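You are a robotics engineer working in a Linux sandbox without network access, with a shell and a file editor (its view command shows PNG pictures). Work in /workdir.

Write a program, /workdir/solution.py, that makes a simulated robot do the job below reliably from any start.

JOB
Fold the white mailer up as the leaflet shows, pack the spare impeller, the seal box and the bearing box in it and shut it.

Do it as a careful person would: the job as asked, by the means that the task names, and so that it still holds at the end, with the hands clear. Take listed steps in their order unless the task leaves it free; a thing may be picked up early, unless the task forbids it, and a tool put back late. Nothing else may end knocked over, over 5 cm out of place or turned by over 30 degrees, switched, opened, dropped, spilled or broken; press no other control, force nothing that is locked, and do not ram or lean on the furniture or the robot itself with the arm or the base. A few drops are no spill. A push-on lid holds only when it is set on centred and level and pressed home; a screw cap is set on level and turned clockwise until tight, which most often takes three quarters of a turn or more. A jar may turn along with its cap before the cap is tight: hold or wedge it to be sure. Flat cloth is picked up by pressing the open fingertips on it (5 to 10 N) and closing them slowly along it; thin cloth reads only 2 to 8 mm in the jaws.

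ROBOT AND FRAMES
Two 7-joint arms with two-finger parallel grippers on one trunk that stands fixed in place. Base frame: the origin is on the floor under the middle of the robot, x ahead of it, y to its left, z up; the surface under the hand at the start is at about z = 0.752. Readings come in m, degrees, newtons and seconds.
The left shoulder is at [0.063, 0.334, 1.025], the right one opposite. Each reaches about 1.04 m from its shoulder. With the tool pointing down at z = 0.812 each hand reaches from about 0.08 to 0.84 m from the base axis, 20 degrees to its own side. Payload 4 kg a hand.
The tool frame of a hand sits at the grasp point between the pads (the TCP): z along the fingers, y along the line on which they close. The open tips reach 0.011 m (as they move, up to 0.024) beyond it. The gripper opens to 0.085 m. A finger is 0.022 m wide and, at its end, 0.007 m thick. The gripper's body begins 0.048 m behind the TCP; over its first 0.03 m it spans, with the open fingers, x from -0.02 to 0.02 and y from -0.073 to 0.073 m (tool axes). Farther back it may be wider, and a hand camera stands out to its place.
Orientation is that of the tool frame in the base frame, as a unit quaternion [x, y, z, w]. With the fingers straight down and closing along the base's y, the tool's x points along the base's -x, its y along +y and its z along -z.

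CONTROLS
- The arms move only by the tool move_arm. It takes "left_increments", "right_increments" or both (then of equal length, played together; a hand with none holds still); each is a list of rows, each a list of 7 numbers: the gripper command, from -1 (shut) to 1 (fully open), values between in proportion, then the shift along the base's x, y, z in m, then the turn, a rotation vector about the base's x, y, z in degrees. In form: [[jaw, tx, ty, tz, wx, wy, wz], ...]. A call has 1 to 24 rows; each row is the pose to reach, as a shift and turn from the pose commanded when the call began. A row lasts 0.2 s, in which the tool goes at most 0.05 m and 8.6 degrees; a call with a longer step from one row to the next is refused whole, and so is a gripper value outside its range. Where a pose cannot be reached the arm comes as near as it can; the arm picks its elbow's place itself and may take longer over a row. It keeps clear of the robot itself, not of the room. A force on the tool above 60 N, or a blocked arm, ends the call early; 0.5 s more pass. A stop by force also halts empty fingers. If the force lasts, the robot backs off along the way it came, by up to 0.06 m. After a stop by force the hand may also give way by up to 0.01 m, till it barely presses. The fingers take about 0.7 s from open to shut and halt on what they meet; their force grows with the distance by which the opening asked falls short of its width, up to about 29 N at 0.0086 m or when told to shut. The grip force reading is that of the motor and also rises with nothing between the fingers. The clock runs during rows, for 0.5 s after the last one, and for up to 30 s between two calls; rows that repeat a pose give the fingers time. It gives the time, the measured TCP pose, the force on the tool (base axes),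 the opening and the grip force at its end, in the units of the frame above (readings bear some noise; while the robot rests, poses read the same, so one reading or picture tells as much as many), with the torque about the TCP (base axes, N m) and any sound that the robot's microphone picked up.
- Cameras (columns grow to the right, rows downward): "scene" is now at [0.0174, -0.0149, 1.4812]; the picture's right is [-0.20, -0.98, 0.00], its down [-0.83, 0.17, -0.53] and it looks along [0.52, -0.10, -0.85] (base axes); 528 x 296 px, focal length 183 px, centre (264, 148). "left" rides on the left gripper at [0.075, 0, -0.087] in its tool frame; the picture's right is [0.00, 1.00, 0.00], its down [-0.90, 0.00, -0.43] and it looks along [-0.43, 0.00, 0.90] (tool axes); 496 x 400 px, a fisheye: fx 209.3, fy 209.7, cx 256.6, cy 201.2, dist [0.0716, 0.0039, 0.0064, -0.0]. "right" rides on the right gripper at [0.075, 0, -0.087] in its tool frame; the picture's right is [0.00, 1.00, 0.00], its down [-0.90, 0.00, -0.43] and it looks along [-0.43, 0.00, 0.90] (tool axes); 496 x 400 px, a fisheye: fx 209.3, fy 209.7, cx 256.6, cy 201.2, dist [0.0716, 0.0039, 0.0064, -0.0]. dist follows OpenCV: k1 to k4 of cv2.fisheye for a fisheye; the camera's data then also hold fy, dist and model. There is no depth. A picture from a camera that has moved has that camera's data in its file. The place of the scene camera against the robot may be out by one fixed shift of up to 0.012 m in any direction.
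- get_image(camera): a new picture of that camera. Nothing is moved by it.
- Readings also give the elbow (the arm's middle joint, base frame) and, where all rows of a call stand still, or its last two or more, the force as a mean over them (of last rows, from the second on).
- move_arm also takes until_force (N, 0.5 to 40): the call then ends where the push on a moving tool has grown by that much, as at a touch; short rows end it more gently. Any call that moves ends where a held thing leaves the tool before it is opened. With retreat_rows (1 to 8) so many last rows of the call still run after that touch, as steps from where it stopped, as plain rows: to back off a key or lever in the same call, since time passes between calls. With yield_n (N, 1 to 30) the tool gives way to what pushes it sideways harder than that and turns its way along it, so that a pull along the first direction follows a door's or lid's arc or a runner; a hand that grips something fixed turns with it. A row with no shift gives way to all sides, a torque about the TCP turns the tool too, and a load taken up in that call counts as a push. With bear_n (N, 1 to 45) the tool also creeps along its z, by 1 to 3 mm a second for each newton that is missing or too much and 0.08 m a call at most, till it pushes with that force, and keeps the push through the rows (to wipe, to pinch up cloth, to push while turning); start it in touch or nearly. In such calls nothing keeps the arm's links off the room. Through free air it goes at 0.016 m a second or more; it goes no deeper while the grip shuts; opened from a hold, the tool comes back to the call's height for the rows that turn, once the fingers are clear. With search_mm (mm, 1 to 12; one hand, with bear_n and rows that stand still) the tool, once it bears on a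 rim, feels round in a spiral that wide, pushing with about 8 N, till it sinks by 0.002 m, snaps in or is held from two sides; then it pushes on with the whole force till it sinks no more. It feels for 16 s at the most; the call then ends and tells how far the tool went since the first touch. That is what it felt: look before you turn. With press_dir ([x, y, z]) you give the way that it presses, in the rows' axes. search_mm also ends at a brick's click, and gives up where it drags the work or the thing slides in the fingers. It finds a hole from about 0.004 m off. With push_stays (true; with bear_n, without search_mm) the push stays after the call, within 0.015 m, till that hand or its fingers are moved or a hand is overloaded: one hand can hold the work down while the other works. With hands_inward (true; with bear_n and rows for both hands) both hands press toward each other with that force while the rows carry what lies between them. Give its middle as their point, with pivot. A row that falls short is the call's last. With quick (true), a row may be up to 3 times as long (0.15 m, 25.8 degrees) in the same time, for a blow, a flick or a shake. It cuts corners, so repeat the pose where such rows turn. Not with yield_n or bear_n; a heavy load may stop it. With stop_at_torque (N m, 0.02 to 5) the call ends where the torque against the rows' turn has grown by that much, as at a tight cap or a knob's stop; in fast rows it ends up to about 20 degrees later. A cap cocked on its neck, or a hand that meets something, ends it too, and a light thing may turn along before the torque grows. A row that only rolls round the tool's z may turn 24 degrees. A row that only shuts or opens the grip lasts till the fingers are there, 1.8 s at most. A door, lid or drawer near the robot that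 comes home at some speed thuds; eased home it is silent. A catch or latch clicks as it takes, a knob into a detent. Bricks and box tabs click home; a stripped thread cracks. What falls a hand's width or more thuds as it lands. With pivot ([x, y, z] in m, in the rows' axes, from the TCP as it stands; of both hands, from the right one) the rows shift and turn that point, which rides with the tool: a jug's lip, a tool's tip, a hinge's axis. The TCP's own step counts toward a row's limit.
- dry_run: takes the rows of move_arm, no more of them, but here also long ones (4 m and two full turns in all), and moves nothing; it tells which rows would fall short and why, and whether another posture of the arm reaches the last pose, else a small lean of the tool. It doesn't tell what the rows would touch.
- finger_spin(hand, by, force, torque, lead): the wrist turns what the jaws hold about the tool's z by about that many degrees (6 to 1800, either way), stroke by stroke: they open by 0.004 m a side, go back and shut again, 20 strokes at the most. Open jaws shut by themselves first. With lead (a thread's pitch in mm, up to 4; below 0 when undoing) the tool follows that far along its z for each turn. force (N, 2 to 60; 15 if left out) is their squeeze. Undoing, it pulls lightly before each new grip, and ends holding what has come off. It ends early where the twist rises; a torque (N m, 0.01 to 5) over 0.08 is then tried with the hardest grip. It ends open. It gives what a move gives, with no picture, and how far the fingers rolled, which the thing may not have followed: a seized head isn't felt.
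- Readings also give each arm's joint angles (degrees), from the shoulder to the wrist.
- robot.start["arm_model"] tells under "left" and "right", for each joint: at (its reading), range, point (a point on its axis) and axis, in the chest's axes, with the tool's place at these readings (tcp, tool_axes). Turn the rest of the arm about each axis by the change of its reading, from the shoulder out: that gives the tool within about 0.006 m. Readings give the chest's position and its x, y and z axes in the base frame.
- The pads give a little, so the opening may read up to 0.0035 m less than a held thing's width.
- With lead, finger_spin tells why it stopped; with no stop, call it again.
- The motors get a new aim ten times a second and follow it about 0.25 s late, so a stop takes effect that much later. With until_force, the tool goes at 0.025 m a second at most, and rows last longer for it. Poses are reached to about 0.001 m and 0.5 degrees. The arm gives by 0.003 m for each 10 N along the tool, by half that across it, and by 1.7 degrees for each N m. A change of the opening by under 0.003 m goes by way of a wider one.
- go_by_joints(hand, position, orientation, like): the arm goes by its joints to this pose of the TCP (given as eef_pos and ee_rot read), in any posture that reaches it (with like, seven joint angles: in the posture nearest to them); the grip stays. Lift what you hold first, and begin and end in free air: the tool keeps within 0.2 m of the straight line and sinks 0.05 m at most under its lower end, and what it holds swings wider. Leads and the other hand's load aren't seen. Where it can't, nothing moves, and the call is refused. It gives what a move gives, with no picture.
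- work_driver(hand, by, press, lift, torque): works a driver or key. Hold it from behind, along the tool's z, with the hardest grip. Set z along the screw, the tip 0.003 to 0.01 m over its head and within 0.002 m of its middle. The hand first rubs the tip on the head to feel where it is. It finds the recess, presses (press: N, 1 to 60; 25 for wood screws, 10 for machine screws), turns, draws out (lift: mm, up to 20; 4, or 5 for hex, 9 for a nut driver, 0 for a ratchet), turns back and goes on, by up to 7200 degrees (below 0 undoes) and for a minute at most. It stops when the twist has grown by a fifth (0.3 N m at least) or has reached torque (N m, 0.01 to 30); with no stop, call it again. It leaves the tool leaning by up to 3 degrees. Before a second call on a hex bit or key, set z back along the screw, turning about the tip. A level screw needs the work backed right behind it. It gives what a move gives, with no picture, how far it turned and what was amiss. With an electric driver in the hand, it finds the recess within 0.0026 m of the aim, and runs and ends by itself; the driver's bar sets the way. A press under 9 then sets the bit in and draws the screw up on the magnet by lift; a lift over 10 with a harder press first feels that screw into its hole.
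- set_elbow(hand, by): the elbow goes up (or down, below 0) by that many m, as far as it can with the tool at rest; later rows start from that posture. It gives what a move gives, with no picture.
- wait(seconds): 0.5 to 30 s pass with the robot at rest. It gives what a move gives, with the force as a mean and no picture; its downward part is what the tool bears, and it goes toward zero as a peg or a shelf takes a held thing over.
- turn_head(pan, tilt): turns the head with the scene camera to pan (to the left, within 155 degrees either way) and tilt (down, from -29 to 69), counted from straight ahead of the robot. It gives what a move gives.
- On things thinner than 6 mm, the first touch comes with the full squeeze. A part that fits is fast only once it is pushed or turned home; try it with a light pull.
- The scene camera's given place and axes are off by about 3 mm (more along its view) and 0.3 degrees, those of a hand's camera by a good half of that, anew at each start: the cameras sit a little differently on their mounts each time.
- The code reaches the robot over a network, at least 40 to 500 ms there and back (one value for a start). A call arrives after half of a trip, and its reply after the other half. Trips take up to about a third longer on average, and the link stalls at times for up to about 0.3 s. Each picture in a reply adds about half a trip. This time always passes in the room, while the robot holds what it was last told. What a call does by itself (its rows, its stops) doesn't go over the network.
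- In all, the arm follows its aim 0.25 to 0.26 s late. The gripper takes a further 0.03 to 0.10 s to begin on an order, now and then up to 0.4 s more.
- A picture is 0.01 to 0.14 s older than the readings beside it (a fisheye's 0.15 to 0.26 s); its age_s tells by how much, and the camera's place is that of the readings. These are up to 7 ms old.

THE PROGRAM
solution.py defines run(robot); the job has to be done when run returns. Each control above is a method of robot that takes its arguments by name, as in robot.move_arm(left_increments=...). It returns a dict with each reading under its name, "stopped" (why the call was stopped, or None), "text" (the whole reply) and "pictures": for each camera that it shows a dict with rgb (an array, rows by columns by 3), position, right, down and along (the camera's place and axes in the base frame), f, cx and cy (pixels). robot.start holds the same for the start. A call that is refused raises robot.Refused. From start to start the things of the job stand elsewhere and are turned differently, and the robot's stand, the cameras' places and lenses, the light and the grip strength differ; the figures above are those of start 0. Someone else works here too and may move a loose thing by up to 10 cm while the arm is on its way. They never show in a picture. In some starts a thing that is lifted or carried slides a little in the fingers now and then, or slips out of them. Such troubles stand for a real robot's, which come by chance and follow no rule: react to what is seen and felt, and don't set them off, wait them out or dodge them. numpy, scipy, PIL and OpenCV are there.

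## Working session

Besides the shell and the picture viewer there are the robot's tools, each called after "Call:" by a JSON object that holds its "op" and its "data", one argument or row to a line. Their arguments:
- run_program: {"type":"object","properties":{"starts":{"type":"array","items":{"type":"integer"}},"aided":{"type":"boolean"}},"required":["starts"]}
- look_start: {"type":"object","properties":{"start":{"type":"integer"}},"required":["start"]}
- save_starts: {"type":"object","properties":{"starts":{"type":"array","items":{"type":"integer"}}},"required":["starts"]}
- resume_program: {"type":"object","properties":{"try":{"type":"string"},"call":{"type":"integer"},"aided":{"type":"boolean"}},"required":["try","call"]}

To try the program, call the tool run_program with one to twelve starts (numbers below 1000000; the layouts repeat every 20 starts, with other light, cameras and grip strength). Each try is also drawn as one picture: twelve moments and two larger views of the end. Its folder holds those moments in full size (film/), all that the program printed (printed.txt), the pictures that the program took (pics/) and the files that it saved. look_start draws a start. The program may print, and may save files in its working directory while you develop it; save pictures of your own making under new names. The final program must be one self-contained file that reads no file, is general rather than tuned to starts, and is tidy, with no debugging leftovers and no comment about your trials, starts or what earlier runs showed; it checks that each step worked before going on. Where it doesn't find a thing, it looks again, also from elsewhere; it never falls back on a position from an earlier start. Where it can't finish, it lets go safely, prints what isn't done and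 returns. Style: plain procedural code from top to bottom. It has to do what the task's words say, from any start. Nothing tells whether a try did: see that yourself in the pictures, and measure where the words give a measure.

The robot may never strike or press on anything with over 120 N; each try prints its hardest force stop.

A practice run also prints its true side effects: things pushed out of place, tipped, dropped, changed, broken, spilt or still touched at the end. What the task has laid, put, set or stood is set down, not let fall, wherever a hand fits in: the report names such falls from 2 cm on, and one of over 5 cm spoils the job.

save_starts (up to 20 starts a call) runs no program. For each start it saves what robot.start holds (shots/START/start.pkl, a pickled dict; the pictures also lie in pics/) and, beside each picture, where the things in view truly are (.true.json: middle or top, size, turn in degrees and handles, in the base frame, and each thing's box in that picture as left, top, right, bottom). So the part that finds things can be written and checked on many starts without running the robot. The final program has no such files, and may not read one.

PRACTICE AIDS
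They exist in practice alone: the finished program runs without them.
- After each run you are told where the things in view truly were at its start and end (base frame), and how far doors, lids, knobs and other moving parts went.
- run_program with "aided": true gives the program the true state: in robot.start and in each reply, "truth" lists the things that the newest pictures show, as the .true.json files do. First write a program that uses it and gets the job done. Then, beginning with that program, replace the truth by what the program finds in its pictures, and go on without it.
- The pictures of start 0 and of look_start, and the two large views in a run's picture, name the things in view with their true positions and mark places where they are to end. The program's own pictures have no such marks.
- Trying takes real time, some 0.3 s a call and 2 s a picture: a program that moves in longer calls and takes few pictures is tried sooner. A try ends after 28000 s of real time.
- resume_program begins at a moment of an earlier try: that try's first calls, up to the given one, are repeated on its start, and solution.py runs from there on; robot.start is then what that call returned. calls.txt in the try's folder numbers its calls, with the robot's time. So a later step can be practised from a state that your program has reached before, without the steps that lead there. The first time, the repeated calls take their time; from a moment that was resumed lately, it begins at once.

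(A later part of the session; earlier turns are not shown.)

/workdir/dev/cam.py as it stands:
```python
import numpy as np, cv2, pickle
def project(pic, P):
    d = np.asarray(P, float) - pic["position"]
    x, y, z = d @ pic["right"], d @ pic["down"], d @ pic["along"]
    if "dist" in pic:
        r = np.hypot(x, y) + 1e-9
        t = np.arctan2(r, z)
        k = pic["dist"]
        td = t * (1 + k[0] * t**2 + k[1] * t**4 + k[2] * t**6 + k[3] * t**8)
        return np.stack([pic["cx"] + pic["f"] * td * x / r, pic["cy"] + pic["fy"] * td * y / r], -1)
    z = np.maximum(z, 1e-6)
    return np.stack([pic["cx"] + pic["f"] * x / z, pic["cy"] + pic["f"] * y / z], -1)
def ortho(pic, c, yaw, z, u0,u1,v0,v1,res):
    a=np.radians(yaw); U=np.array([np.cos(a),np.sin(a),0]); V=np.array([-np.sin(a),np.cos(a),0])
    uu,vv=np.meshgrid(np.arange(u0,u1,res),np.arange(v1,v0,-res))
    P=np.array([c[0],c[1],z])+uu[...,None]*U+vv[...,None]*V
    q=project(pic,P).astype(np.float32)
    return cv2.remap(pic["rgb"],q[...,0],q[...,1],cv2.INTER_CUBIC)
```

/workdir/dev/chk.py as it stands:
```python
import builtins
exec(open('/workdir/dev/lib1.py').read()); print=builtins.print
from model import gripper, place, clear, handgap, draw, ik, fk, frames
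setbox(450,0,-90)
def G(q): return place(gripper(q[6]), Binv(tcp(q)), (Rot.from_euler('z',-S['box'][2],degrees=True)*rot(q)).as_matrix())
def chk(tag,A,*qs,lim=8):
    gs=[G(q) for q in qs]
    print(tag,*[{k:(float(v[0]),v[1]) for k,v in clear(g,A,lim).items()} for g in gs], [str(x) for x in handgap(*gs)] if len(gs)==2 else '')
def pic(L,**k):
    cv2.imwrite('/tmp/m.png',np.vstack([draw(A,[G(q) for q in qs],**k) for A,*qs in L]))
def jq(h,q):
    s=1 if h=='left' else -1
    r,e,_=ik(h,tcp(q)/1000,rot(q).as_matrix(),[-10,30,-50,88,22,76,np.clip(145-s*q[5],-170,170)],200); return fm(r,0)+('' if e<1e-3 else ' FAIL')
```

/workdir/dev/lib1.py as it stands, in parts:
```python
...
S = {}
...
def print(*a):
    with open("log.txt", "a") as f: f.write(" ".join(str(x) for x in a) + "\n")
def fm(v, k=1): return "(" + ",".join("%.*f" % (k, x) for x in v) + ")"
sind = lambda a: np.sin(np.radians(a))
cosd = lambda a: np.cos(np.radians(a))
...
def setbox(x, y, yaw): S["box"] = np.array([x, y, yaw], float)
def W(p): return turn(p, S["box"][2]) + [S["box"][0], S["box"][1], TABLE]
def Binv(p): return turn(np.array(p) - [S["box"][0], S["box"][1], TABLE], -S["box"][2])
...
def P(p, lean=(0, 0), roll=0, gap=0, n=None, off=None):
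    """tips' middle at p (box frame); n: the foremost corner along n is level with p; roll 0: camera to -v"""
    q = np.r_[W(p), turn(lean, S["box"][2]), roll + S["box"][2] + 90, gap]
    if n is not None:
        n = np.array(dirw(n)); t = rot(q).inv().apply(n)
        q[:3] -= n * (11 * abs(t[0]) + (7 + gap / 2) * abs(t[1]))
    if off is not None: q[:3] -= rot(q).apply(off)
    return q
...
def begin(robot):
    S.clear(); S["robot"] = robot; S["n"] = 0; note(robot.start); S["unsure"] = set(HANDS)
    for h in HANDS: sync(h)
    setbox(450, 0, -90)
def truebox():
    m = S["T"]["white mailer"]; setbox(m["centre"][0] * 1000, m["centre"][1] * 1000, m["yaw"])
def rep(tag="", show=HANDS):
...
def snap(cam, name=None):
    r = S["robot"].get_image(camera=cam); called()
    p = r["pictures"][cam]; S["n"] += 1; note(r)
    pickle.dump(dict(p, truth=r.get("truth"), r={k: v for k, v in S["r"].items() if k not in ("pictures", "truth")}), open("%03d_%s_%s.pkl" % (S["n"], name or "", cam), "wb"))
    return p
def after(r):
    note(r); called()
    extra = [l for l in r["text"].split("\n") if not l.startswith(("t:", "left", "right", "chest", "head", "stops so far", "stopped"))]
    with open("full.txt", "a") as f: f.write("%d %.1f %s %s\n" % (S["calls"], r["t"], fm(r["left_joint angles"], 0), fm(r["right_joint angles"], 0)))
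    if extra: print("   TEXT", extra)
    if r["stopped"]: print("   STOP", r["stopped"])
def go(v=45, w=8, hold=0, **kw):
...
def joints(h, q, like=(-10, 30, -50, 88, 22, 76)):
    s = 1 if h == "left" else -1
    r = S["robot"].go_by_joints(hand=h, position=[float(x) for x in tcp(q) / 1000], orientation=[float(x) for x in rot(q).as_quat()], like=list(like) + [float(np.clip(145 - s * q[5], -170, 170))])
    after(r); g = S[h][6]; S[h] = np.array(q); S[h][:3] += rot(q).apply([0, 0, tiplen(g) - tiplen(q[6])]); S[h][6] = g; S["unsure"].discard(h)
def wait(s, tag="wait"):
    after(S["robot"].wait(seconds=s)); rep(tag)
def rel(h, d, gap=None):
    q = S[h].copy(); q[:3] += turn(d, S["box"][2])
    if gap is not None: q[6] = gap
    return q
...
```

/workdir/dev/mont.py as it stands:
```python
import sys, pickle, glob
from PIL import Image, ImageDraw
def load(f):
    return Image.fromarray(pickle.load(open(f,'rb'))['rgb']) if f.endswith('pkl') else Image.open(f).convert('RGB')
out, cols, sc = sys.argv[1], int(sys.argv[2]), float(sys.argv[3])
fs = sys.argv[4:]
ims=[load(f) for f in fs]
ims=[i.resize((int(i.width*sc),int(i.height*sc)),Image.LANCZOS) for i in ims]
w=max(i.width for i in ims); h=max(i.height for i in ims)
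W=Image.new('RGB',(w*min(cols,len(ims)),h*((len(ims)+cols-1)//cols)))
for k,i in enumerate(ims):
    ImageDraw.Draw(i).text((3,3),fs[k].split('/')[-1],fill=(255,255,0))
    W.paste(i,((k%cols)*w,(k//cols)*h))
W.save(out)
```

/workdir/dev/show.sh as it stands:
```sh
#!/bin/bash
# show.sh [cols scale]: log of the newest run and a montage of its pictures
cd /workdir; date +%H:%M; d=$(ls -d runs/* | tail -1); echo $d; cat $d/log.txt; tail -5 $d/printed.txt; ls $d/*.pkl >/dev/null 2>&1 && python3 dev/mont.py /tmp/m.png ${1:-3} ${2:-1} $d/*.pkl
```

```bash
cd /workdir && bash dev/show.sh 3 1 | sed 's/fw=90 //; s/ L(-9[0-9],[0-9],75)F([-0-9,]*)g62.[0-9]//'
```

```text
18:26
runs/036_start14
over    R(10,85,236)F(1,-0,0)g85.0 | (-1,-0,2) y-91 t0 bw=82 liw=97 llw=89 lwt=83 lid=-7 riw=96 rlw=88 row=90 rwt=84 tf=56 #1
(102, 62) R(10,91,203)F(0,-3,2)g85.0 | (-1,-0,1) y-91 t0 bw=82 liw=97 llw=89 lwt=83 lid=-18 riw=96 rlw=88 row=90 rwt=84 tf=85 #2
(95, 75) R(10,67,192)F(-0,0,1)g74.7 | (-1,-0,1) y-91 t0 bw=82 liw=97 llw=89 lwt=83 lid=-10 riw=96 rlw=88 row=90 rwt=84 tf=56 #3
(86, 90) R(10,37,180)F(-1,1,6)g59.1 | (-1,-0,1) y-91 t0 bw=82 liw=97 llw=89 lwt=83 lid=-3 riw=96 rlw=88 row=90 rwt=84 tf=80 #4
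(78, 100) R(10,20,178)F(3,-0,21)g52.8 | (-1,-0,1) y-91 t0 bw=82 liw=97 llw=89 lwt=83 lid=8 riw=96 rlw=88 row=90 rwt=84 tf=81 #5
   resync right 29 (31,27,-6,91,-1,53,53)
SHORT   R(10,12,175)F(8,-3,39)g55.0 | (-1,-0,1) y-91 t0 bw=82 lbe=90 liw=97 llw=89 low=90 lwt=83 lid=13 rlw=88 rwt=84 tf=79 #7
```

View /tmp/m.png

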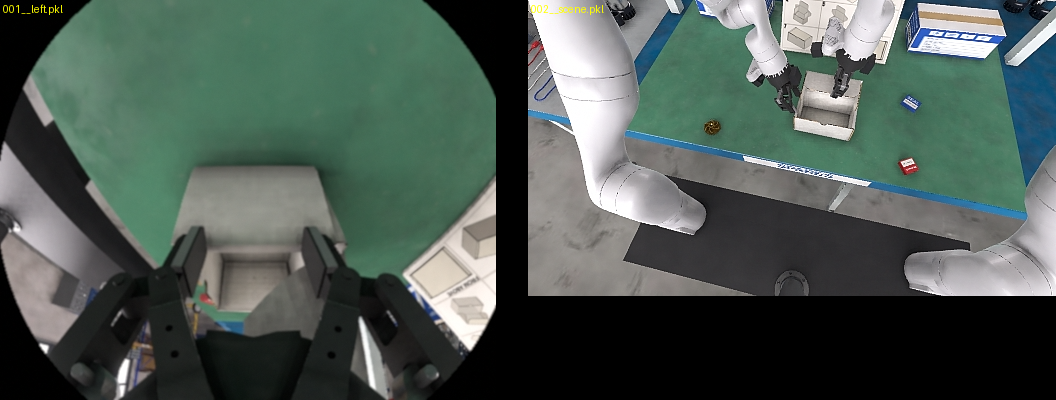

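```bash
cd /workdir && cat > dev/e14.py <<'EOF'
def straddle(g,t,gap,r=None,lam=0,h=0,dn=0,u=10,le=8):
    A=np.array([51.4+h-99.7*cosd(g),76+99.7*sind(g)]); e=g-t
    m2=np.array([sind(e),cosd(e)]); m1=np.array([sind(g),cosd(g)]); y=np.array([cosd(lam),-sind(lam)]); d=np.array([-cosd(e),sind(e)])
    k=np.clip(0.5+(m2@y)*3,0,1)
    C=(1.35+dn)*m2+7*y*k+7*k*d
    if r is None: r=(1.35-(C+gap*y)@m1)/(d@m1)
    c=A+C+r*d+y*gap/2
    return P([u,c[0],c[1]+11*sind(le)],(le,lam),-90,gap)
def lidpush(g,r,gap,lam=0,u=10,le=8,dz=0):
    y=np.array([cosd(lam),-sind(lam)])
    c=np.array([51.4-r*cosd(g),76+r*sind(g)])+(1.35+dz)*np.array([sind(g),cosd(g)])-y*gap/2
    return P([u,c[0],c[1]+11*sind(le)],(le,lam),-90,gap)
SEQ=((105,56,70,35,0,10,20),(105,56,70,35,0,10),(98,66,70,35,0,10),(90,80,70,35,0,8),(82,94,60,35,0,5),(75,103,52,36,0,3),(67,110,44,38,0,1),(58,115,44,None,-4),(50,119,44,None,-7),(44,120,44,None,-10),(38,119,44,None,-13),(32,116,44,None,-15))
def main(robot):
    begin(robot); setbox(456,0,-91)
    go(right=[P([10,80,270],(8,0),-90,70),P([10,120,245],(8,0),-90,70)]); rep("over")
    for a in SEQ:
        go(right=straddle(*a),v=12); rep(str(a[:2]))
        if a[0] in(75,50,32): snap("left")
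    snap("scene")
    for a in ((31,62,70,-15),(27,66,70,-10),(20,70,70,-5),(12,72,70,0),(6,74,70,0),(2,75,70,0),(0,75,70,0),(-2,75,70,0)):
        go(right=lidpush(*a),v=8); rep("g%d"%a[0])
    snap("scene"); wait(3)
    go(right=rel("right",[0,0,50])); rep("up"); snap("left"); wait(10); snap("scene")
EOF
cat dev/lib1.py dev/e14.py > solution.py
```

```text
(no output)
```

Call:
{"op": "resume_program", "data": {
  "try": "035_start14",
  "call": 206,
  "aided": true
}}

```text
start 14: the program ran to its end; ended at 439 s after 31 calls; force stops 0; side effects: kit mailer lid is still touched; kit mailer left side is still touched; kit mailer left roll is still touched; picture: runs/037_start14/film.png
truly, at the start (base frame, m): white mailer middle [0.436, -0.028, 0.753], turned -81.0 degrees; spare impeller middle [0.352, 0.368, 0.76], turned 37.0 degrees; white mailer inside top [0.44, -0.027, 0.755], turned -81.0 degrees; seal box middle [0.596, -0.29, 0.76], turned -121.0 degrees; bearing box middle [0.35, -0.283, 0.76], turned 121.0 degrees; white mailer right inner wall middle [0.469, -0.237, 0.753], turned to 0.0 degrees (shut 90.0, open 0.0); white mailer right wall top middle [0.463, -0.197, 0.753], turned to 0.0 degrees (shut 90.0, open 0.0); white mailer right outer wall middle [0.457, -0.157, 0.753], turned to -0.0 degrees (shut 90.0, open 0.0); white mailer right back ear middle [0.54, -0.125, 0.753], turned to 0.0 degrees (shut 90.0, open 0.0); white mailer left wall top middle [0.409, 0.142, 0.753], turned to 0.0 degrees (shut 90.0, open 0.0); white mailer left inner wall middle [0.403, 0.181, 0.753], turned to 0.0 degrees (shut 90.0, open 0.0); white mailer left outer wall middle [0.416, 0.102, 0.753], turned to -0.0 degrees (shut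 90.0, open 0.0); white mailer right front ear middle [0.367, -0.153, 0.753], turned to -0.0 degrees (shut 90.0, open 0.0); white mailer left back ear middle [0.505, 0.097, 0.753], turned to 0.0 degrees (shut 90.0, open 0.0); white mailer right lid wing middle [0.626, -0.109, 0.753], turned to 0.0 degrees (shut 90.0, open 0.0); white mailer left front ear middle [0.332, 0.07, 0.753], turned to -0.0 degrees (shut 90.0, open 0.0)
truly, at the end (base frame, m): spare impeller middle [0.352, 0.368, 0.76], turned 37.0 degrees; seal box middle [0.596, -0.29, 0.76], turned -121.0 degrees; bearing box middle [0.35, -0.283, 0.76], turned 121.0 degrees; white mailer left wall top middle [0.459, 0.09, 0.829], turned to 82.9 degrees (shut 90.0, open 0.0); white mailer left lid wing middle [0.453, 0.083, 0.832], turned to 89.1 degrees (shut 90.0, open 0.0); white mailer tuck flap middle [0.391, 0.002, 0.872], turned to 53.1 degrees (shut 90.0, open 0.0); white mailer left outer wall middle [0.459, 0.094, 0.791], turned to 90.3 degrees (shut 90.0, open 0.0); white mailer left inner wall middle [0.459, 0.087, 0.793], turned to 96.5 degrees (shut 90.0, open 0.0); white mailer lid middle [0.465, 0.0, 0.856], turned to 55.7 degrees (shut 90.0, open 0.0); white mailer front wall middle [0.404, 0.002, 0.791], turned to 88.7 degrees (shut 90.0, open 0.0); white mailer right wall top middle [0.454, -0.089, 0.829], turned to 83.5 degrees (shut 90.0, open 0.0); white mailer back wall middle [0.507, -0.001, 0.791], turned to 91.0 degrees (shut 90.0, open 0.0); leaflet middle [0.861, 0.022, 0.885], turned -88.0 degrees
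truly, parts that move: white mailer right inner wall turns from 90 (shut) to 0 (open) degrees: 0 at the start, 0 to 95.9 on the way, 95.9 at the end; white mailer right wall top turns from 90 (shut) to 0 (open) degrees: 0 at the start, 0 to 83.5 on the way, 83.5 at the end; white mailer right outer wall turns from 90 (shut) to 0 (open) degrees: -0 at the start, -0 to 89.7 on the way, 89.7 at the end; white mailer right back ear turns from 90 (shut) to 0 (open) degrees: 0 at the start, 0 to 0 on the way, 0 at the end; white mailer left wall top turns from 90 (shut) to 0 (open) degrees: 0 at the start, 0 to 82.9 on the way, 82.9 at the end; white mailer left inner wall turns from 90 (shut) to 0 (open) degrees: 0 at the start, 0 to 96.6 on the way, 96.5 at the end; white mailer left outer wall turns from 90 (shut) to 0 (open) degrees: -0 at the start, -0 to 90.3 on the way, 90.3 at the end; white mailer right front ear turns from 90 (shut) to 0 (open) degrees: -0 at the start, -0 to -0 on the way, -0 at the end
```

```bash
cd /workdir && bash dev/show.sh 3 0.8 | sed 's/fw=90 //; s/ L(-9[0-9],[0-9],75)F([-0-9,]*)g62.[0-9]//'
```

```text
18:29
runs/037_start14
over    R(11,120,246)F(1,-0,-0)g69.9 | (-1,-0,2) y-91 t0 bw=82 lbe=90 liw=97 llw=89 low=90 lwt=83 lid=-7 rlw=88 rwt=84 tf=56 #1
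(105, 56) R(10,118,221)F(-0,-2,0)g69.9 | (-1,-0,2) y-91 t0 bw=82 lbe=90 liw=97 llw=89 low=90 lwt=83 lid=-7 rlw=88 rwt=84 tf=56 #2
(105, 56) R(9,103,207)F(-1,1,-0)g69.9 | (-1,-0,2) y-91 t0 bw=82 lbe=90 liw=97 llw=89 low=90 lwt=83 lid=-7 rlw=88 rwt=84 tf=56 #3
(98, 66) R(10,82,201)F(0,-0,1)g69.9 | (-1,-0,1) y-91 t0 bw=82 lbe=90 liw=97 llw=89 low=90 lwt=83 rlw=88 rwt=84 tf=64 #4
(90, 80) R(10,60,187)F(-1,0,1)g69.9 | (-1,-0,1) y-91 t0 bw=82 lbe=90 liw=97 llw=89 low=90 lwt=83 lid=9 rlw=88 rwt=84 tf=76 #5
(82, 94) R(11,38,172)F(1,0,2)g60.9 | (-1,-0,1) y-91 t0 bw=86 lbe=90 liw=97 llw=89 low=90 lwt=83 lid=13 rlw=88 rwt=84 tf=90 #6
(75, 103) R(11,21,160)F(-1,-1,3)g52.8 | (-1,-0,1) y-91 t0 bw=90 lbe=90 liw=97 llw=89 low=90 lwt=83 lid=14 rlw=88 rwt=84 tf=101 #7
(67, 110) R(11,6,147)F(-0,-0,3)g44.5 | (-1,-0,1) y-91 t0 bw=91 liw=97 llw=89 low=90 lwt=83 lid=21 riw=96 rlw=88 rwt=84 tf=107 #9
(58, 115) R(11,-4,133)F(0,-0,3)g44.5 | (-1,-0,1) y-91 t0 bw=91 liw=97 llw=89 low=90 lwt=83 lid=29 riw=96 rlw=88 rwt=84 tf=112 #10
(50, 119) R(11,-7,124)F(0,0,4)g46.0 | (-1,1,1) y-91 t0 bw=91 liw=97 llw=89 low=90 lwt=83 lid=35 riw=96 rlw=88 rwt=84 tf=115 #11
(44, 120) R(10,-9,117)F(1,0,5)g45.3 | (-1,1,1) y-91 t0 bw=91 liw=97 llw=89 low=90 lwt=83 lid=40 riw=96 rlw=88 rwt=84 tf=117 #13
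(38, 119) R(10,-13,111)F(1,-1,5)g45.1 | (-1,1,1) y-91 t0 bw=91 liw=97 llw=89 low=90 lwt=83 lid=47 riw=96 rlw=88 rwt=84 tf=117 #14
(32, 116) R(10,-16,106)F(0,-0,4)g45.7 | (-1,1,1) y-91 t0 bw=91 liw=97 llw=89 low=90 lwt=83 lid=52 riw=96 rlw=89 rwt=84 tf=114 #15
g31     R(11,-34,103)F(1,4,2)g71.3 | (-1,1,1) y-91 t0 fw=87 liw=97 llw=89 low=90 lwt=83 lid=55 riw=96 rlw=89 row=90 rwt=84 tf=83 #18
g27     R(11,-41,103)F(1,2,2)g70.8 | (-1,-0,1) y-91 t0 fw=87 liw=97 llw=89 low=90 lwt=83 lid=60 riw=96 rlw=89 row=90 rwt=84 tf=67 #19
g20     R(10,-49,100)F(1,1,2)g70.3 | (-1,-0,1) y-91 t0 fw=87 liw=97 llw=89 low=90 lwt=83 lid=67 riw=96 rlw=89 row=90 rwt=84 tf=66 #20
g12     R(11,-54,95)F(-1,2,2)g70.3 | (-1,-0,1) y-91 t0 fw=87 liw=97 llw=89 low=90 lwt=83 lid=76 riw=96 rlw=89 row=90 rwt=84 tf=66 #21
g6      R(11,-56,89)F(-0,2,3)g70.8 | (-1,-0,1) y-91 t0 fw=87 liw=97 llw=89 low=90 lwt=83 lid=81 riw=96 rlw=89 row=90 rwt=84 tf=61 #22
g2      R(11,-57,86)F(-0,2,6)g71.1 | (-1,-0,1) y-91 t0 fw=87 liw=97 llw=89 low=90 lwt=83 lid=83 riw=96 rlw=89 row=90 rwt=84 tf=51 #23
g0      R(10,-57,83)F(1,0,8)g71.1 | (-1,-0,1) y-91 t0 fw=88 liw=96 llw=89 low=90 lwt=83 lid=85 riw=96 rlw=89 row=90 rwt=84 tf=46 #24
g-2     R(10,-56,83)F(0,2,11)g72.0 | (-1,-0,1) y-91 t0 fw=88 liw=96 llw=89 low=90 lwt=83 lid=85 riw=96 rlw=89 row=90 rwt=84 tf=46 #25
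wait    R(10,-56,83)F(1,2,10)g72.0 | (-1,-0,1) y-91 t0 fw=89 liw=96 llw=89 low=90 lwt=83 lid=85 riw=96 rlw=89 row=90 rwt=84 tf=45 #27
up      R(11,-59,127)F(1,-1,0)g69.9 | (-1,-0,1) y-91 t0 bw=91 fw=89 liw=96 llw=89 low=90 lwt=83 lid=56 riw=96 rlw=89 rwt=84 tf=53 #28
wait    R(11,-59,127)F(-1,-0,-0)g69.9 | (-1,1,1) y-91 t0 bw=91 fw=89 liw=96 llw=89 low=90 lwt=83 lid=56 riw=96 rlw=89 rwt=84 tf=53 #30
```

View /tmp/m.png

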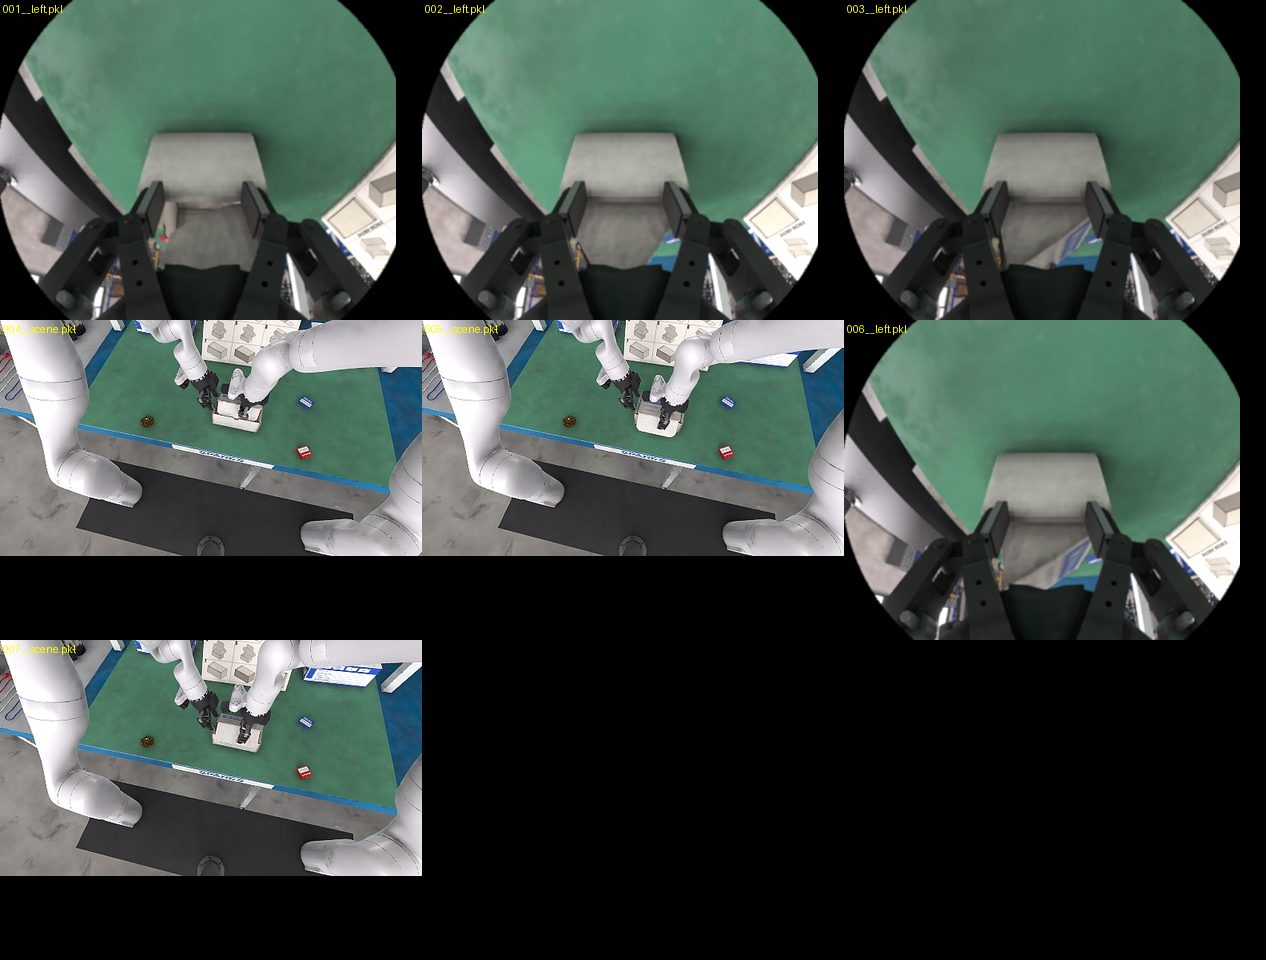

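```bash
cd /workdir && python3 - <<'EOF'
s=open('dev/e14.py').read()
s=s.replace("(32,116,44,None,-15))","(32,117,44,None,-17),(26,114,44,None,-21),(21,111,44,None,-26),(16,107,44,None,-30))")
s=s.replace("((31,62,70,-15),(27,66,70,-10),(20,70,70,-5),(12,72,70,0),","((15,62,60,-28),(13,66,66,-15),(10,72,66,0),")
s=s.replace("(6,74,70,0),(2,75,70,0),(0,75,70,0),(-2,75,70,0)","(6,74,66,0),(2,75,66,0),(0,75,66,0),(-2,75,66,0),(-5,75,66,0)")
s=s.replace("if a[0] in(75,50,32): snap(\"left\")","")
open('dev/e14.py','w').write(s)
EOF
cat > /tmp/c.py <<'EOF'
import sys; sys.path.insert(0,'/workdir/dev')
from chk import *
exec(open('/workdir/dev/e14.py').read())
A0=dict(fw=90,bw=90,rbe=90,lbe=90,rfe=90,lfe=90,row=90,low=90,rwt=90,lwt=90,riw=90,liw=90,rlw=89,llw=89)
for a in SEQ[-5:]:
    A=dict(A0,lid=90-a[0],tf=a[1]); q=straddle(*a); chk(str(a)+fm(Binv(q[:3]))+jq('right',q),A,q,lim=15)
print(Binv(lidpush(15,62,44,-30)[:3]))
EOF
python3 /tmp/c.py; cat dev/lib1.py dev/e14.py > solution.py
```

```text
(38, 119, 44, None, -13)(10.0,-12.8,107.7)(17,31,-36,108,38,37,14) {'lid': (0.9, 'pad+'), 'tf': (-0.1, 'pad-')} 
(32, 117, 44, None, -17)(10.0,-16.5,102.0)(22,30,-31,112,45,32,6) {'lid': (0.6, 'pad+'), 'tf': (0.2, 'pad-')} 
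(26, 114, 44, None, -21)(10.0,-20.2,96.0)(29,28,-24,116,54,27,-6) {'fw': (7.9, 'pad-'), 'lid': (0.5, 'pad+'), 'tf': (-0.2, 'pad-')} 
(21, 111, 44, None, -26)(10.0,-23.3,90.4)(40,27,-15,121,69,24,-24) {'fw': (1.0, 'pad-'), 'lid': (0.7, 'pad+'), 'tf': (0.1, 'pad-')} 
(16, 107, 44, None, -30)(10.0,-26.2,84.7)(46,28,-10,124,84,24,-43) {'fw': (-4.4, 'pad-'), 'lid': (0.7, 'pad+'), 'tf': (-0.2, 'pad-')} 
[ 10.  -27.2  83.9]
```

```bash
cd /workdir && python3 - <<'EOF'
s=open('dev/e14.py').read()
s=s.replace("(38,119,44,None,-13),(32,117,44,None,-17),(26,114,44,None,-21),(21,111,44,None,-26),(16,107,44,None,-30))","(38,119,44,None,-12),(32,116,44,None,-12),(26,112,44,None,-11),(20,107,44,None,-10),(15,103,44,None,-8))")
s=s.replace("((15,62,60,-28),(13,66,66,-15),(10,72,66,0),","((14,58,60,-8),(12,64,66,-4),(10,70,66,0),")
open('dev/e14.py','w').write(s)
EOF
python3 /tmp/c.py; cat dev/lib1.py dev/e14.py > solution.py
```

```text
(38, 119, 44, None, -12)(10.0,-12.6,107.9)(16,32,-37,107,37,38,16) {'lid': (0.7, 'pad+'), 'tf': (-0.1, 'pad-')} 
(32, 116, 44, None, -12)(10.0,-16.3,103.4)(17,32,-36,108,38,37,15) {'lid': (0.8, 'pad+'), 'tf': (0.2, 'pad-')} 
(26, 112, 44, None, -11)(10.0,-19.8,99.0)(16,33,-37,108,37,37,16) {'fw': (14.9, 'pad-'), 'lid': (0.7, 'pad+'), 'tf': (0.0, 'pad-')} 
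(20, 107, 44, None, -10)(10.0,-23.1,94.4)(16,33,-37,108,36,37,16) {'fw': (10.4, 'pad-'), 'lid': (0.4, 'pad+'), 'tf': (-0.1, 'pad-')} 
(15, 103, 44, None, -8)(10.0,-25.0,90.5)(15,35,-38,106,34,38,19) {'fw': (7.8, 'pad-'), 'lid': (0.3, 'pad+'), 'tf': (-0.0, 'pad-')} 
[ 10.  -27.2  83.9]
```

Call:
{"op": "resume_program", "data": {
  "try": "035_start14",
  "call": 206,
  "aided": true
}}

```text
start 14: the program ran to its end; ended at 441 s after 31 calls; force stops 0; side effects: kit mailer left side is still touched; kit mailer left roll is still touched; picture: runs/038_start14/film.png
truly, at the start (base frame, m): white mailer middle [0.436, -0.028, 0.753], turned -81.0 degrees; spare impeller middle [0.352, 0.368, 0.76], turned 37.0 degrees; white mailer inside top [0.44, -0.027, 0.755], turned -81.0 degrees; seal box middle [0.596, -0.29, 0.76], turned -121.0 degrees; bearing box middle [0.35, -0.283, 0.76], turned 121.0 degrees; white mailer right inner wall middle [0.469, -0.237, 0.753], turned to 0.0 degrees (shut 90.0, open 0.0); white mailer right wall top middle [0.463, -0.197, 0.753], turned to 0.0 degrees (shut 90.0, open 0.0); white mailer right outer wall middle [0.457, -0.157, 0.753], turned to -0.0 degrees (shut 90.0, open 0.0); white mailer right back ear middle [0.54, -0.125, 0.753], turned to 0.0 degrees (shut 90.0, open 0.0); white mailer left wall top middle [0.409, 0.142, 0.753], turned to 0.0 degrees (shut 90.0, open 0.0); white mailer left inner wall middle [0.403, 0.181, 0.753], turned to 0.0 degrees (shut 90.0, open 0.0); white mailer left outer wall middle [0.416, 0.102, 0.753], turned to -0.0 degrees (shut 90.0, open 0.0); white mailer right front ear middle [0.367, -0.153, 0.753], turned to -0.0 degrees (shut 90.0, open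 0.0); white mailer left back ear middle [0.505, 0.097, 0.753], turned to 0.0 degrees (shut 90.0, open 0.0); white mailer right lid wing middle [0.626, -0.109, 0.753], turned to 0.0 degrees (shut 90.0, open 0.0); white mailer left front ear middle [0.332, 0.07, 0.753], turned to -0.0 degrees (shut 90.0, open 0.0)
truly, at the end (base frame, m): spare impeller middle [0.352, 0.368, 0.76], turned 37.0 degrees; seal box middle [0.596, -0.29, 0.76], turned -121.0 degrees; bearing box middle [0.35, -0.283, 0.76], turned 121.0 degrees; white mailer left wall top middle [0.459, 0.09, 0.829], turned to 82.9 degrees (shut 90.0, open 0.0); white mailer left lid wing middle [0.461, 0.083, 0.799], turned to 89.3 degrees (shut 90.0, open 0.0); white mailer left outer wall middle [0.459, 0.094, 0.791], turned to 90.3 degrees (shut 90.0, open 0.0); white mailer left inner wall middle [0.459, 0.087, 0.793], turned to 96.5 degrees (shut 90.0, open 0.0); white mailer left front ear middle [0.43, 0.091, 0.79], turned to 89.9 degrees (shut 90.0, open 0.0); white mailer lid middle [0.457, 0.001, 0.826], turned to 91.6 degrees (shut 90.0, open 0.0); white mailer front wall middle [0.405, 0.002, 0.791], turned to 89.3 degrees (shut 90.0, open 0.0); white mailer tuck flap middle [0.408, 0.002, 0.79], turned to 88.1 degrees (shut 90.0, open 0.0); white mailer right wall top middle [0.455, -0.09, 0.829], turned to 83.4 degrees (shut 90.0, open 0.0); white mailer back wall middle [0.508, -0.001, 0.791], turned to 91.0 degrees (shut 90.0, open 0.0); white mailer right inner wall middle [0.455, -0.086, 0.793], turned to 96.1 degrees (shut 90.0, open 0.0); white mailer right outer wall middle [0.455, -0.093, 0.791], turned to 89.7 degrees (shut 90.0, open 0.0); leaflet middle [0.861, 0.022, 0.885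], turned -88.0 degrees
truly, parts that move: white mailer right inner wall turns from 90 (shut) to 0 (open) degrees: 0 at the start, 0 to 96.1 on the way, 96.1 at the end; white mailer right wall top turns from 90 (shut) to 0 (open) degrees: 0 at the start, 0 to 83.5 on the way, 83.4 at the end; white mailer right outer wall turns from 90 (shut) to 0 (open) degrees: -0 at the start, -0 to 89.7 on the way, 89.7 at the end; white mailer right back ear turns from 90 (shut) to 0 (open) degrees: 0 at the start, 0 to 0 on the way, 0 at the end; white mailer left wall top turns from 90 (shut) to 0 (open) degrees: 0 at the start, 0 to 82.9 on the way, 82.9 at the end; white mailer left inner wall turns from 90 (shut) to 0 (open) degrees: 0 at the start, 0 to 96.6 on the way, 96.5 at the end; white mailer left outer wall turns from 90 (shut) to 0 (open) degrees: -0 at the start, -0 to 90.3 on the way, 90.3 at the end; white mailer right front ear turns from 90 (shut) to 0 (open) degrees: -0 at the start, -0 to 89.5 on the way, 89.5 at the end
```

```bash
cd /workdir && bash dev/show.sh 2 1 | sed 's/ L(-9[0-9],[0-9],75)F([-0-9,]*)g62.[0-9]//; s/ l[ilob][we]=[0-9]*//g; s/ r[ilob][we]=[0-9]*//g'
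```

```text
18:31
runs/038_start14
over    R(11,120,246)F(1,-1,0)g69.9 | (-1,-0,2) y-91 t0 bw=82 fw=90 lwt=83 lid=-7 rwt=84 tf=56 #1
(105, 56) R(10,118,220)F(-0,-2,0)g69.9 | (-1,-0,2) y-91 t0 bw=82 fw=90 lwt=83 lid=-7 rwt=84 tf=56 #2
(105, 56) R(9,102,207)F(-0,0,1)g69.9 | (-1,-0,2) y-91 t0 bw=82 fw=90 lwt=83 lid=-7 rwt=84 tf=56 #3
(98, 66) R(10,82,200)F(0,-1,0)g69.9 | (-1,-0,1) y-91 t0 bw=82 fw=90 lwt=83 rwt=84 tf=65 #4
(90, 80) R(11,60,187)F(0,0,1)g69.9 | (-1,-0,2) y-91 t0 bw=82 fw=90 lwt=83 lid=8 rwt=84 tf=77 #5
(82, 94) R(11,38,172)F(1,0,2)g60.8 | (-1,-0,1) y-91 t0 bw=86 fw=90 lwt=83 lid=12 rwt=84 tf=91 #6
(75, 103) R(11,21,160)F(-0,-0,2)g52.7 | (-1,-0,1) y-91 t0 bw=90 fw=90 lwt=83 lid=13 rwt=84 tf=101 #7
(67, 110) R(11,6,146)F(1,-1,3)g44.5 | (-1,-0,1) y-91 t0 bw=91 fw=90 lwt=83 lid=20 rwt=83 tf=108 #8
(58, 115) R(10,-3,134)F(1,0,5)g46.1 | (-1,-0,1) y-91 t0 bw=91 fw=90 lwt=83 lid=28 rwt=83 tf=112 #9
(50, 119) R(10,-7,124)F(1,-1,6)g45.6 | (-1,-0,1) y-91 t0 bw=91 fw=90 lwt=83 lid=34 rwt=83 tf=116 #10
(44, 120) R(10,-10,117)F(1,-1,6)g45.2 | (-1,1,1) y-91 t0 bw=91 fw=90 lwt=83 lid=41 rwt=83 tf=117 #11
   STOP stopped in row 1 (right hand): the held thing left the tool; the commanded pose is now the measured one
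   resync right 4 (40,27,-2,106,6,33,43)
(38, 119) R(10,-13,112)F(1,-0,3)g45.2 | (-1,1,1) y-91 t0 bw=91 fw=90 lwt=83 lid=46 rwt=83 tf=116 #12
(32, 116) R(10,-16,106)F(-0,-2,6)g45.5 | (-1,1,1) y-91 t0 bw=91 fw=90 lwt=83 lid=53 rwt=83 tf=114 #13
(26, 112) R(10,-20,102)F(-0,-2,6)g45.5 | (-1,1,1) y-91 t0 fw=90 lwt=83 lid=58 rwt=83 tf=110 #14
   STOP stopped in row 1 (right hand): the held thing left the tool; the commanded pose is now the measured one
   resync right 3 (39,28,-3,108,5,31,44)
(20, 107) R(10,-22,98)F(-1,-1,1)g44.8 | (-1,1,1) y-91 t0 fw=90 lwt=83 lid=65 rwt=83 tf=108 #15
(15, 103) R(9,-24,92)F(1,-1,3)g43.9 | (-1,1,1) y-91 t0 fw=90 lwt=83 lid=71 rwt=83 tf=105 #16
g14     R(10,-31,90)F(0,3,2)g61.6 | (-1,1,1) y-91 t0 fw=90 lwt=83 lid=72 rfe=90 rwt=83 tf=104 #18
g12     R(10,-43,91)F(0,2,2)g67.3 | (-1,1,1) y-91 t0 fw=90 lwt=83 lid=75 rfe=90 rwt=83 tf=102 #19
g10     R(11,-49,92)F(1,1,2)g67.2 | (-1,1,1) y-91 t0 fw=90 lwt=83 lid=78 rfe=90 rwt=83 tf=100 #20
g6      R(11,-55,87)F(-0,2,1)g67.2 | (-1,1,1) y-91 t0 fw=90 lwt=83 lid=82 rfe=90 rwt=83 tf=97 #21
g2      R(10,-56,82)F(1,2,2)g67.2 | (-1,1,1) y-91 t0 fw=89 lwt=83 lid=87 rfe=90 rwt=83 tf=93 #22
g0      R(10,-56,79)F(0,1,2)g67.2 | (-1,1,1) y-91 t0 fw=89 lwt=83 lid=89 rfe=90 rwt=83 tf=91 #23
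g-2     R(10,-56,77)F(-1,1,1)g67.2 | (-1,1,1) y-91 t0 fw=89 lwt=83 lid=91 rfe=90 rwt=83 tf=89 #24
g-5     R(10,-56,75)F(1,-0,7)g67.5 | (-1,1,1) y-91 t0 fw=89 lwt=83 lid=92 rfe=90 rwt=83 tf=88 #25
wait    R(10,-56,75)F(-1,-0,5)g67.5 | (-1,1,1) y-91 t0 fw=89 lwt=83 lid=92 rfe=90 rwt=83 tf=88 #27
up      R(10,-57,122)F(-0,-0,0)g66.8 | (-1,1,1) y-91 t0 bw=91 fw=89 lwt=83 lid=92 rwt=83 tf=88 #28
wait    R(9,-57,122)F(-1,0,-0)g66.8 | (-1,1,1) y-91 t0 bw=91 fw=89 lwt=83 lid=92 rwt=83 tf=88 #30
```

View /tmp/m.png

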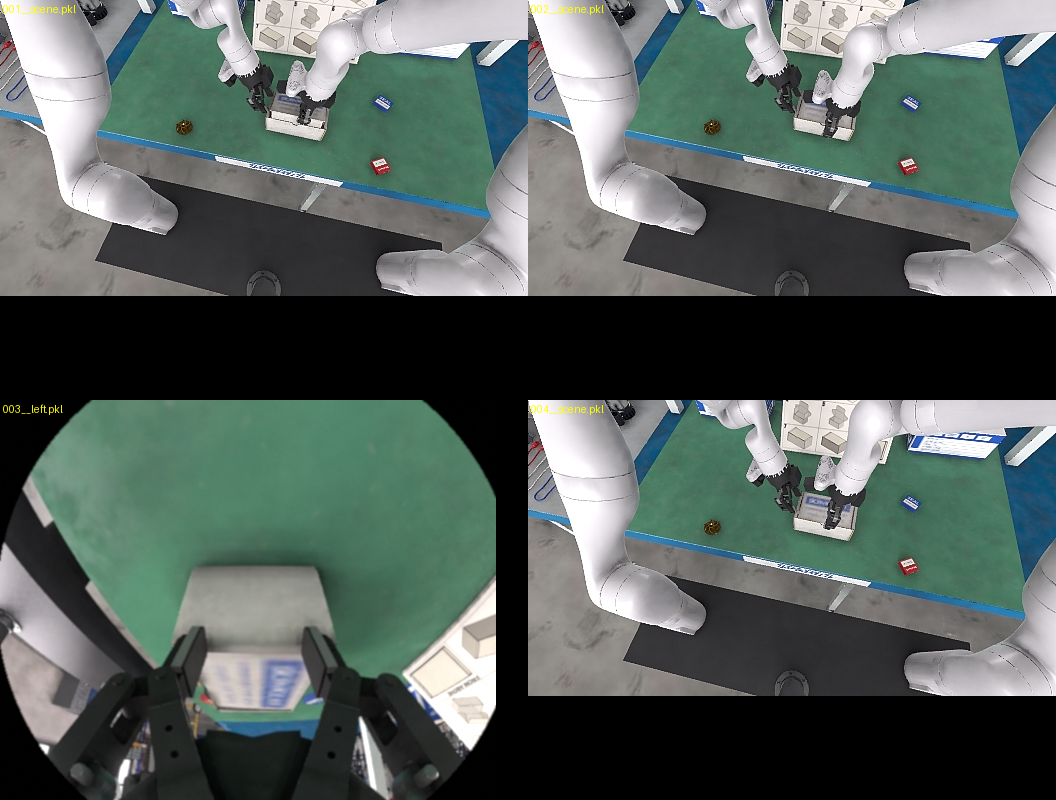

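```bash
cd /workdir && cat >> dev/lib1.py <<'EOF'
EOF
cp dev/e14.py dev/e14_ok.py; cat > /tmp/o.py <<'EOF'
import sys; sys.path.insert(0,'/workdir/dev')
import pickle, json, glob, numpy as np, cv2
from cam import *
ims=[]
for s in range(20):
    st=pickle.load(open(f'/workdir/shots/{s}/start.pkl','rb')); pic=st['pictures']['scene']
    im=ortho(pic,(0,0),-90,0.752,-0.7,0.7,0.1,1.0,0.0035).copy()
    for x in (0.3,0.5,0.7,0.9): cv2.line(im,(0,int((1.0-x)/0.0035)),(12,int((1.0-x)/0.0035)),(255,0,0),1)
    cv2.drawMarker(im,(200,int((1-0.45)/0.0035)),(255,0,0),cv2.MARKER_CROSS,14,1)
    cv2.putText(im,str(s),(3,250),0,0.7,(255,255,0),2)
    ims.append(im)
cv2.imwrite('/tmp/m.png',np.vstack([np.hstack(ims[i:i+4]) for i in range(0,20,4)])[...,::-1])
EOF
python3 /tmp/o.py
```

```text
(no output)
```

View /tmp/m.png

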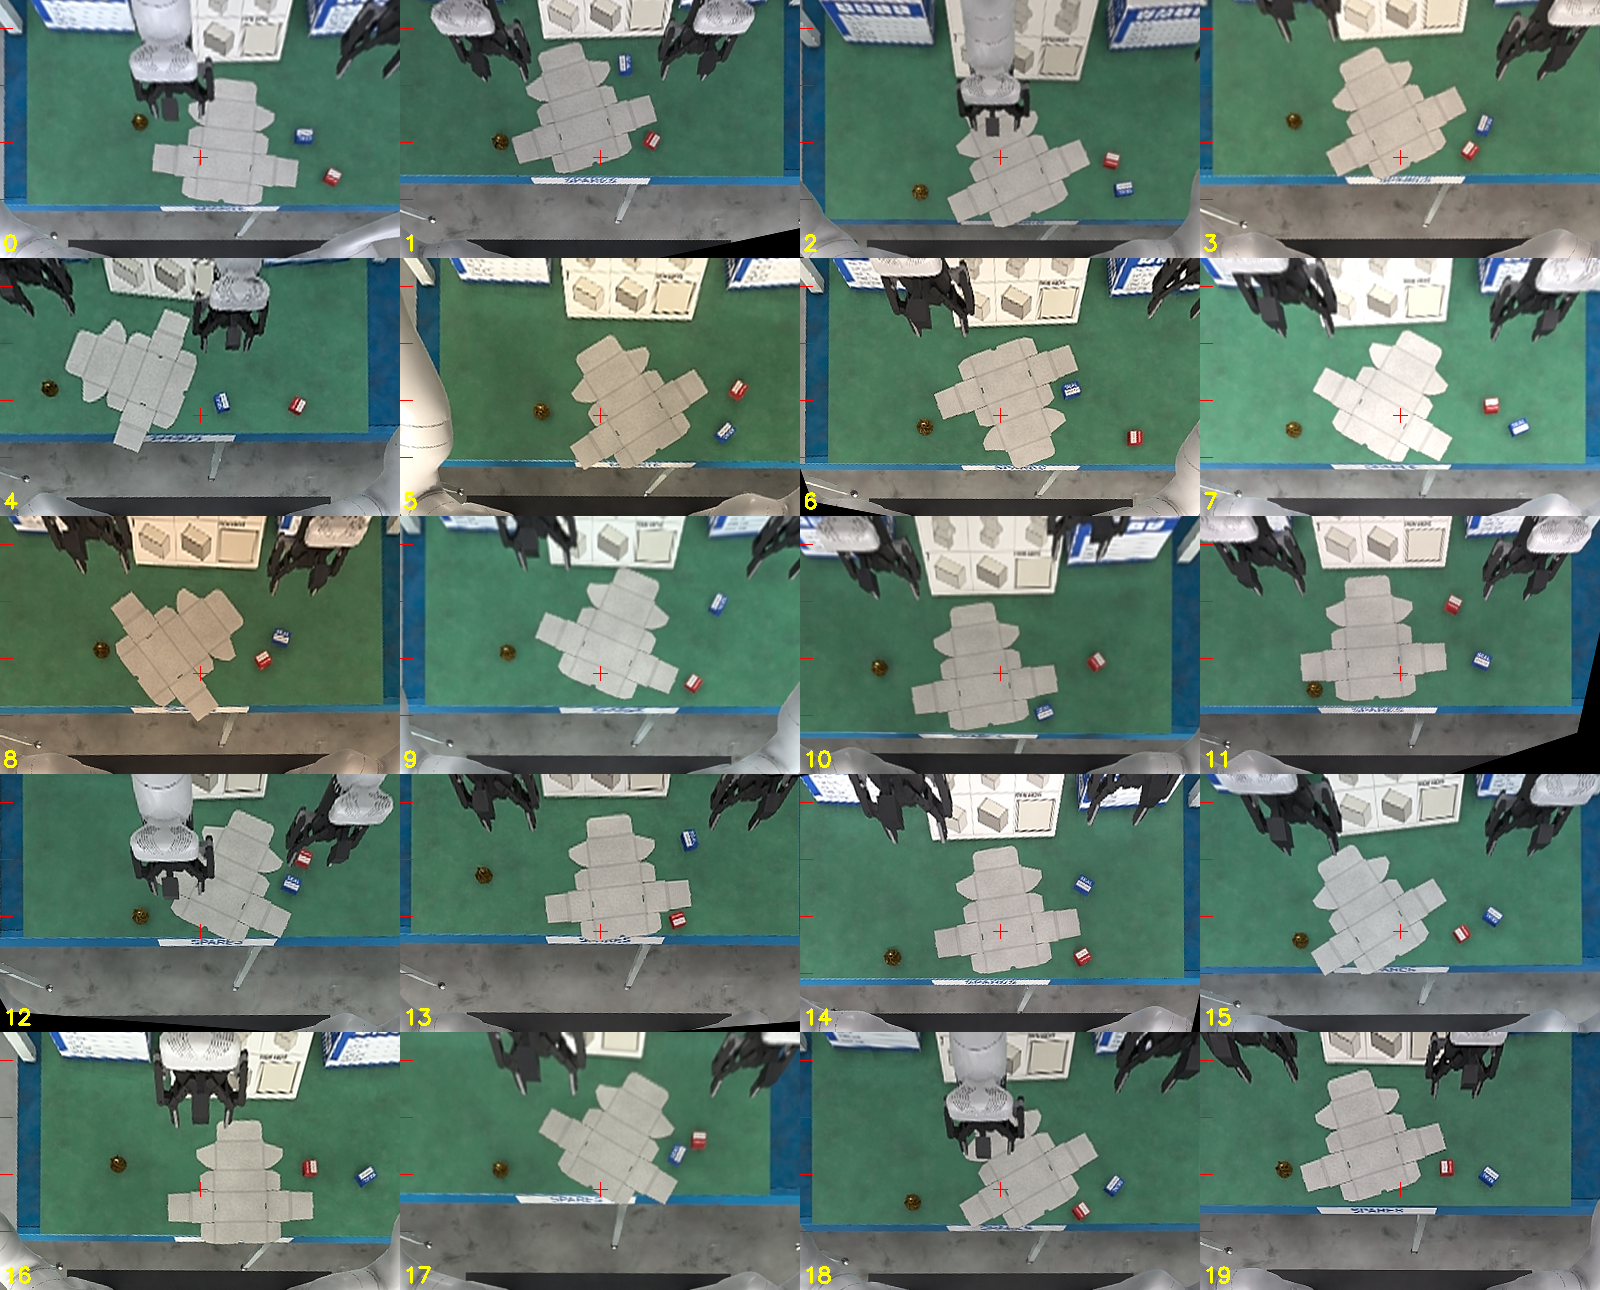

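```bash
cd /workdir && cat > dev/e15.py <<'EOF'
def main(robot):
    begin(robot); T0=dict(S["T"]); setbox(430,0,-90)
    joints("left",P([-270,0,260])); joints("right",P([270,0,260])); after(robot.turn_head(pan=0,tilt=58))
    go(left=P([-270,0,260]),right=P([270,0,260]))
    for c in ("scene","left","right"): snap(c,"a")
    truebox(); c=W([0,60,0]); setbox(c[0],c[1],-90)
    go(left=P([-150,40,150]),right=P([150,40,150])); snap("left","b"); snap("right","b")
    go(left=P([-150,-60,150],roll=180),right=P([150,-60,150],roll=-180)); snap("left","c"); snap("right","c")
    go(left=P([-250,0,150]),right=P([250,0,150]))
    for n,h in (("spare impeller","left"),("seal box","right"),("bearing box","right")):
        t=S["T"].get(n) or T0.get(n)
        if t is None: continue
        setbox(t["centre"][0]*1000,t["centre"][1]*1000,-90)
        go(**{h:P([0,0,60],gap=70)}); snap(h,n.split()[-2]+n[-1]); go(**{h:P([0,0,150],gap=70)})
    rep("end")
EOF
cat dev/lib1.py dev/e15.py > solution.py
```

```text
(no output)
```

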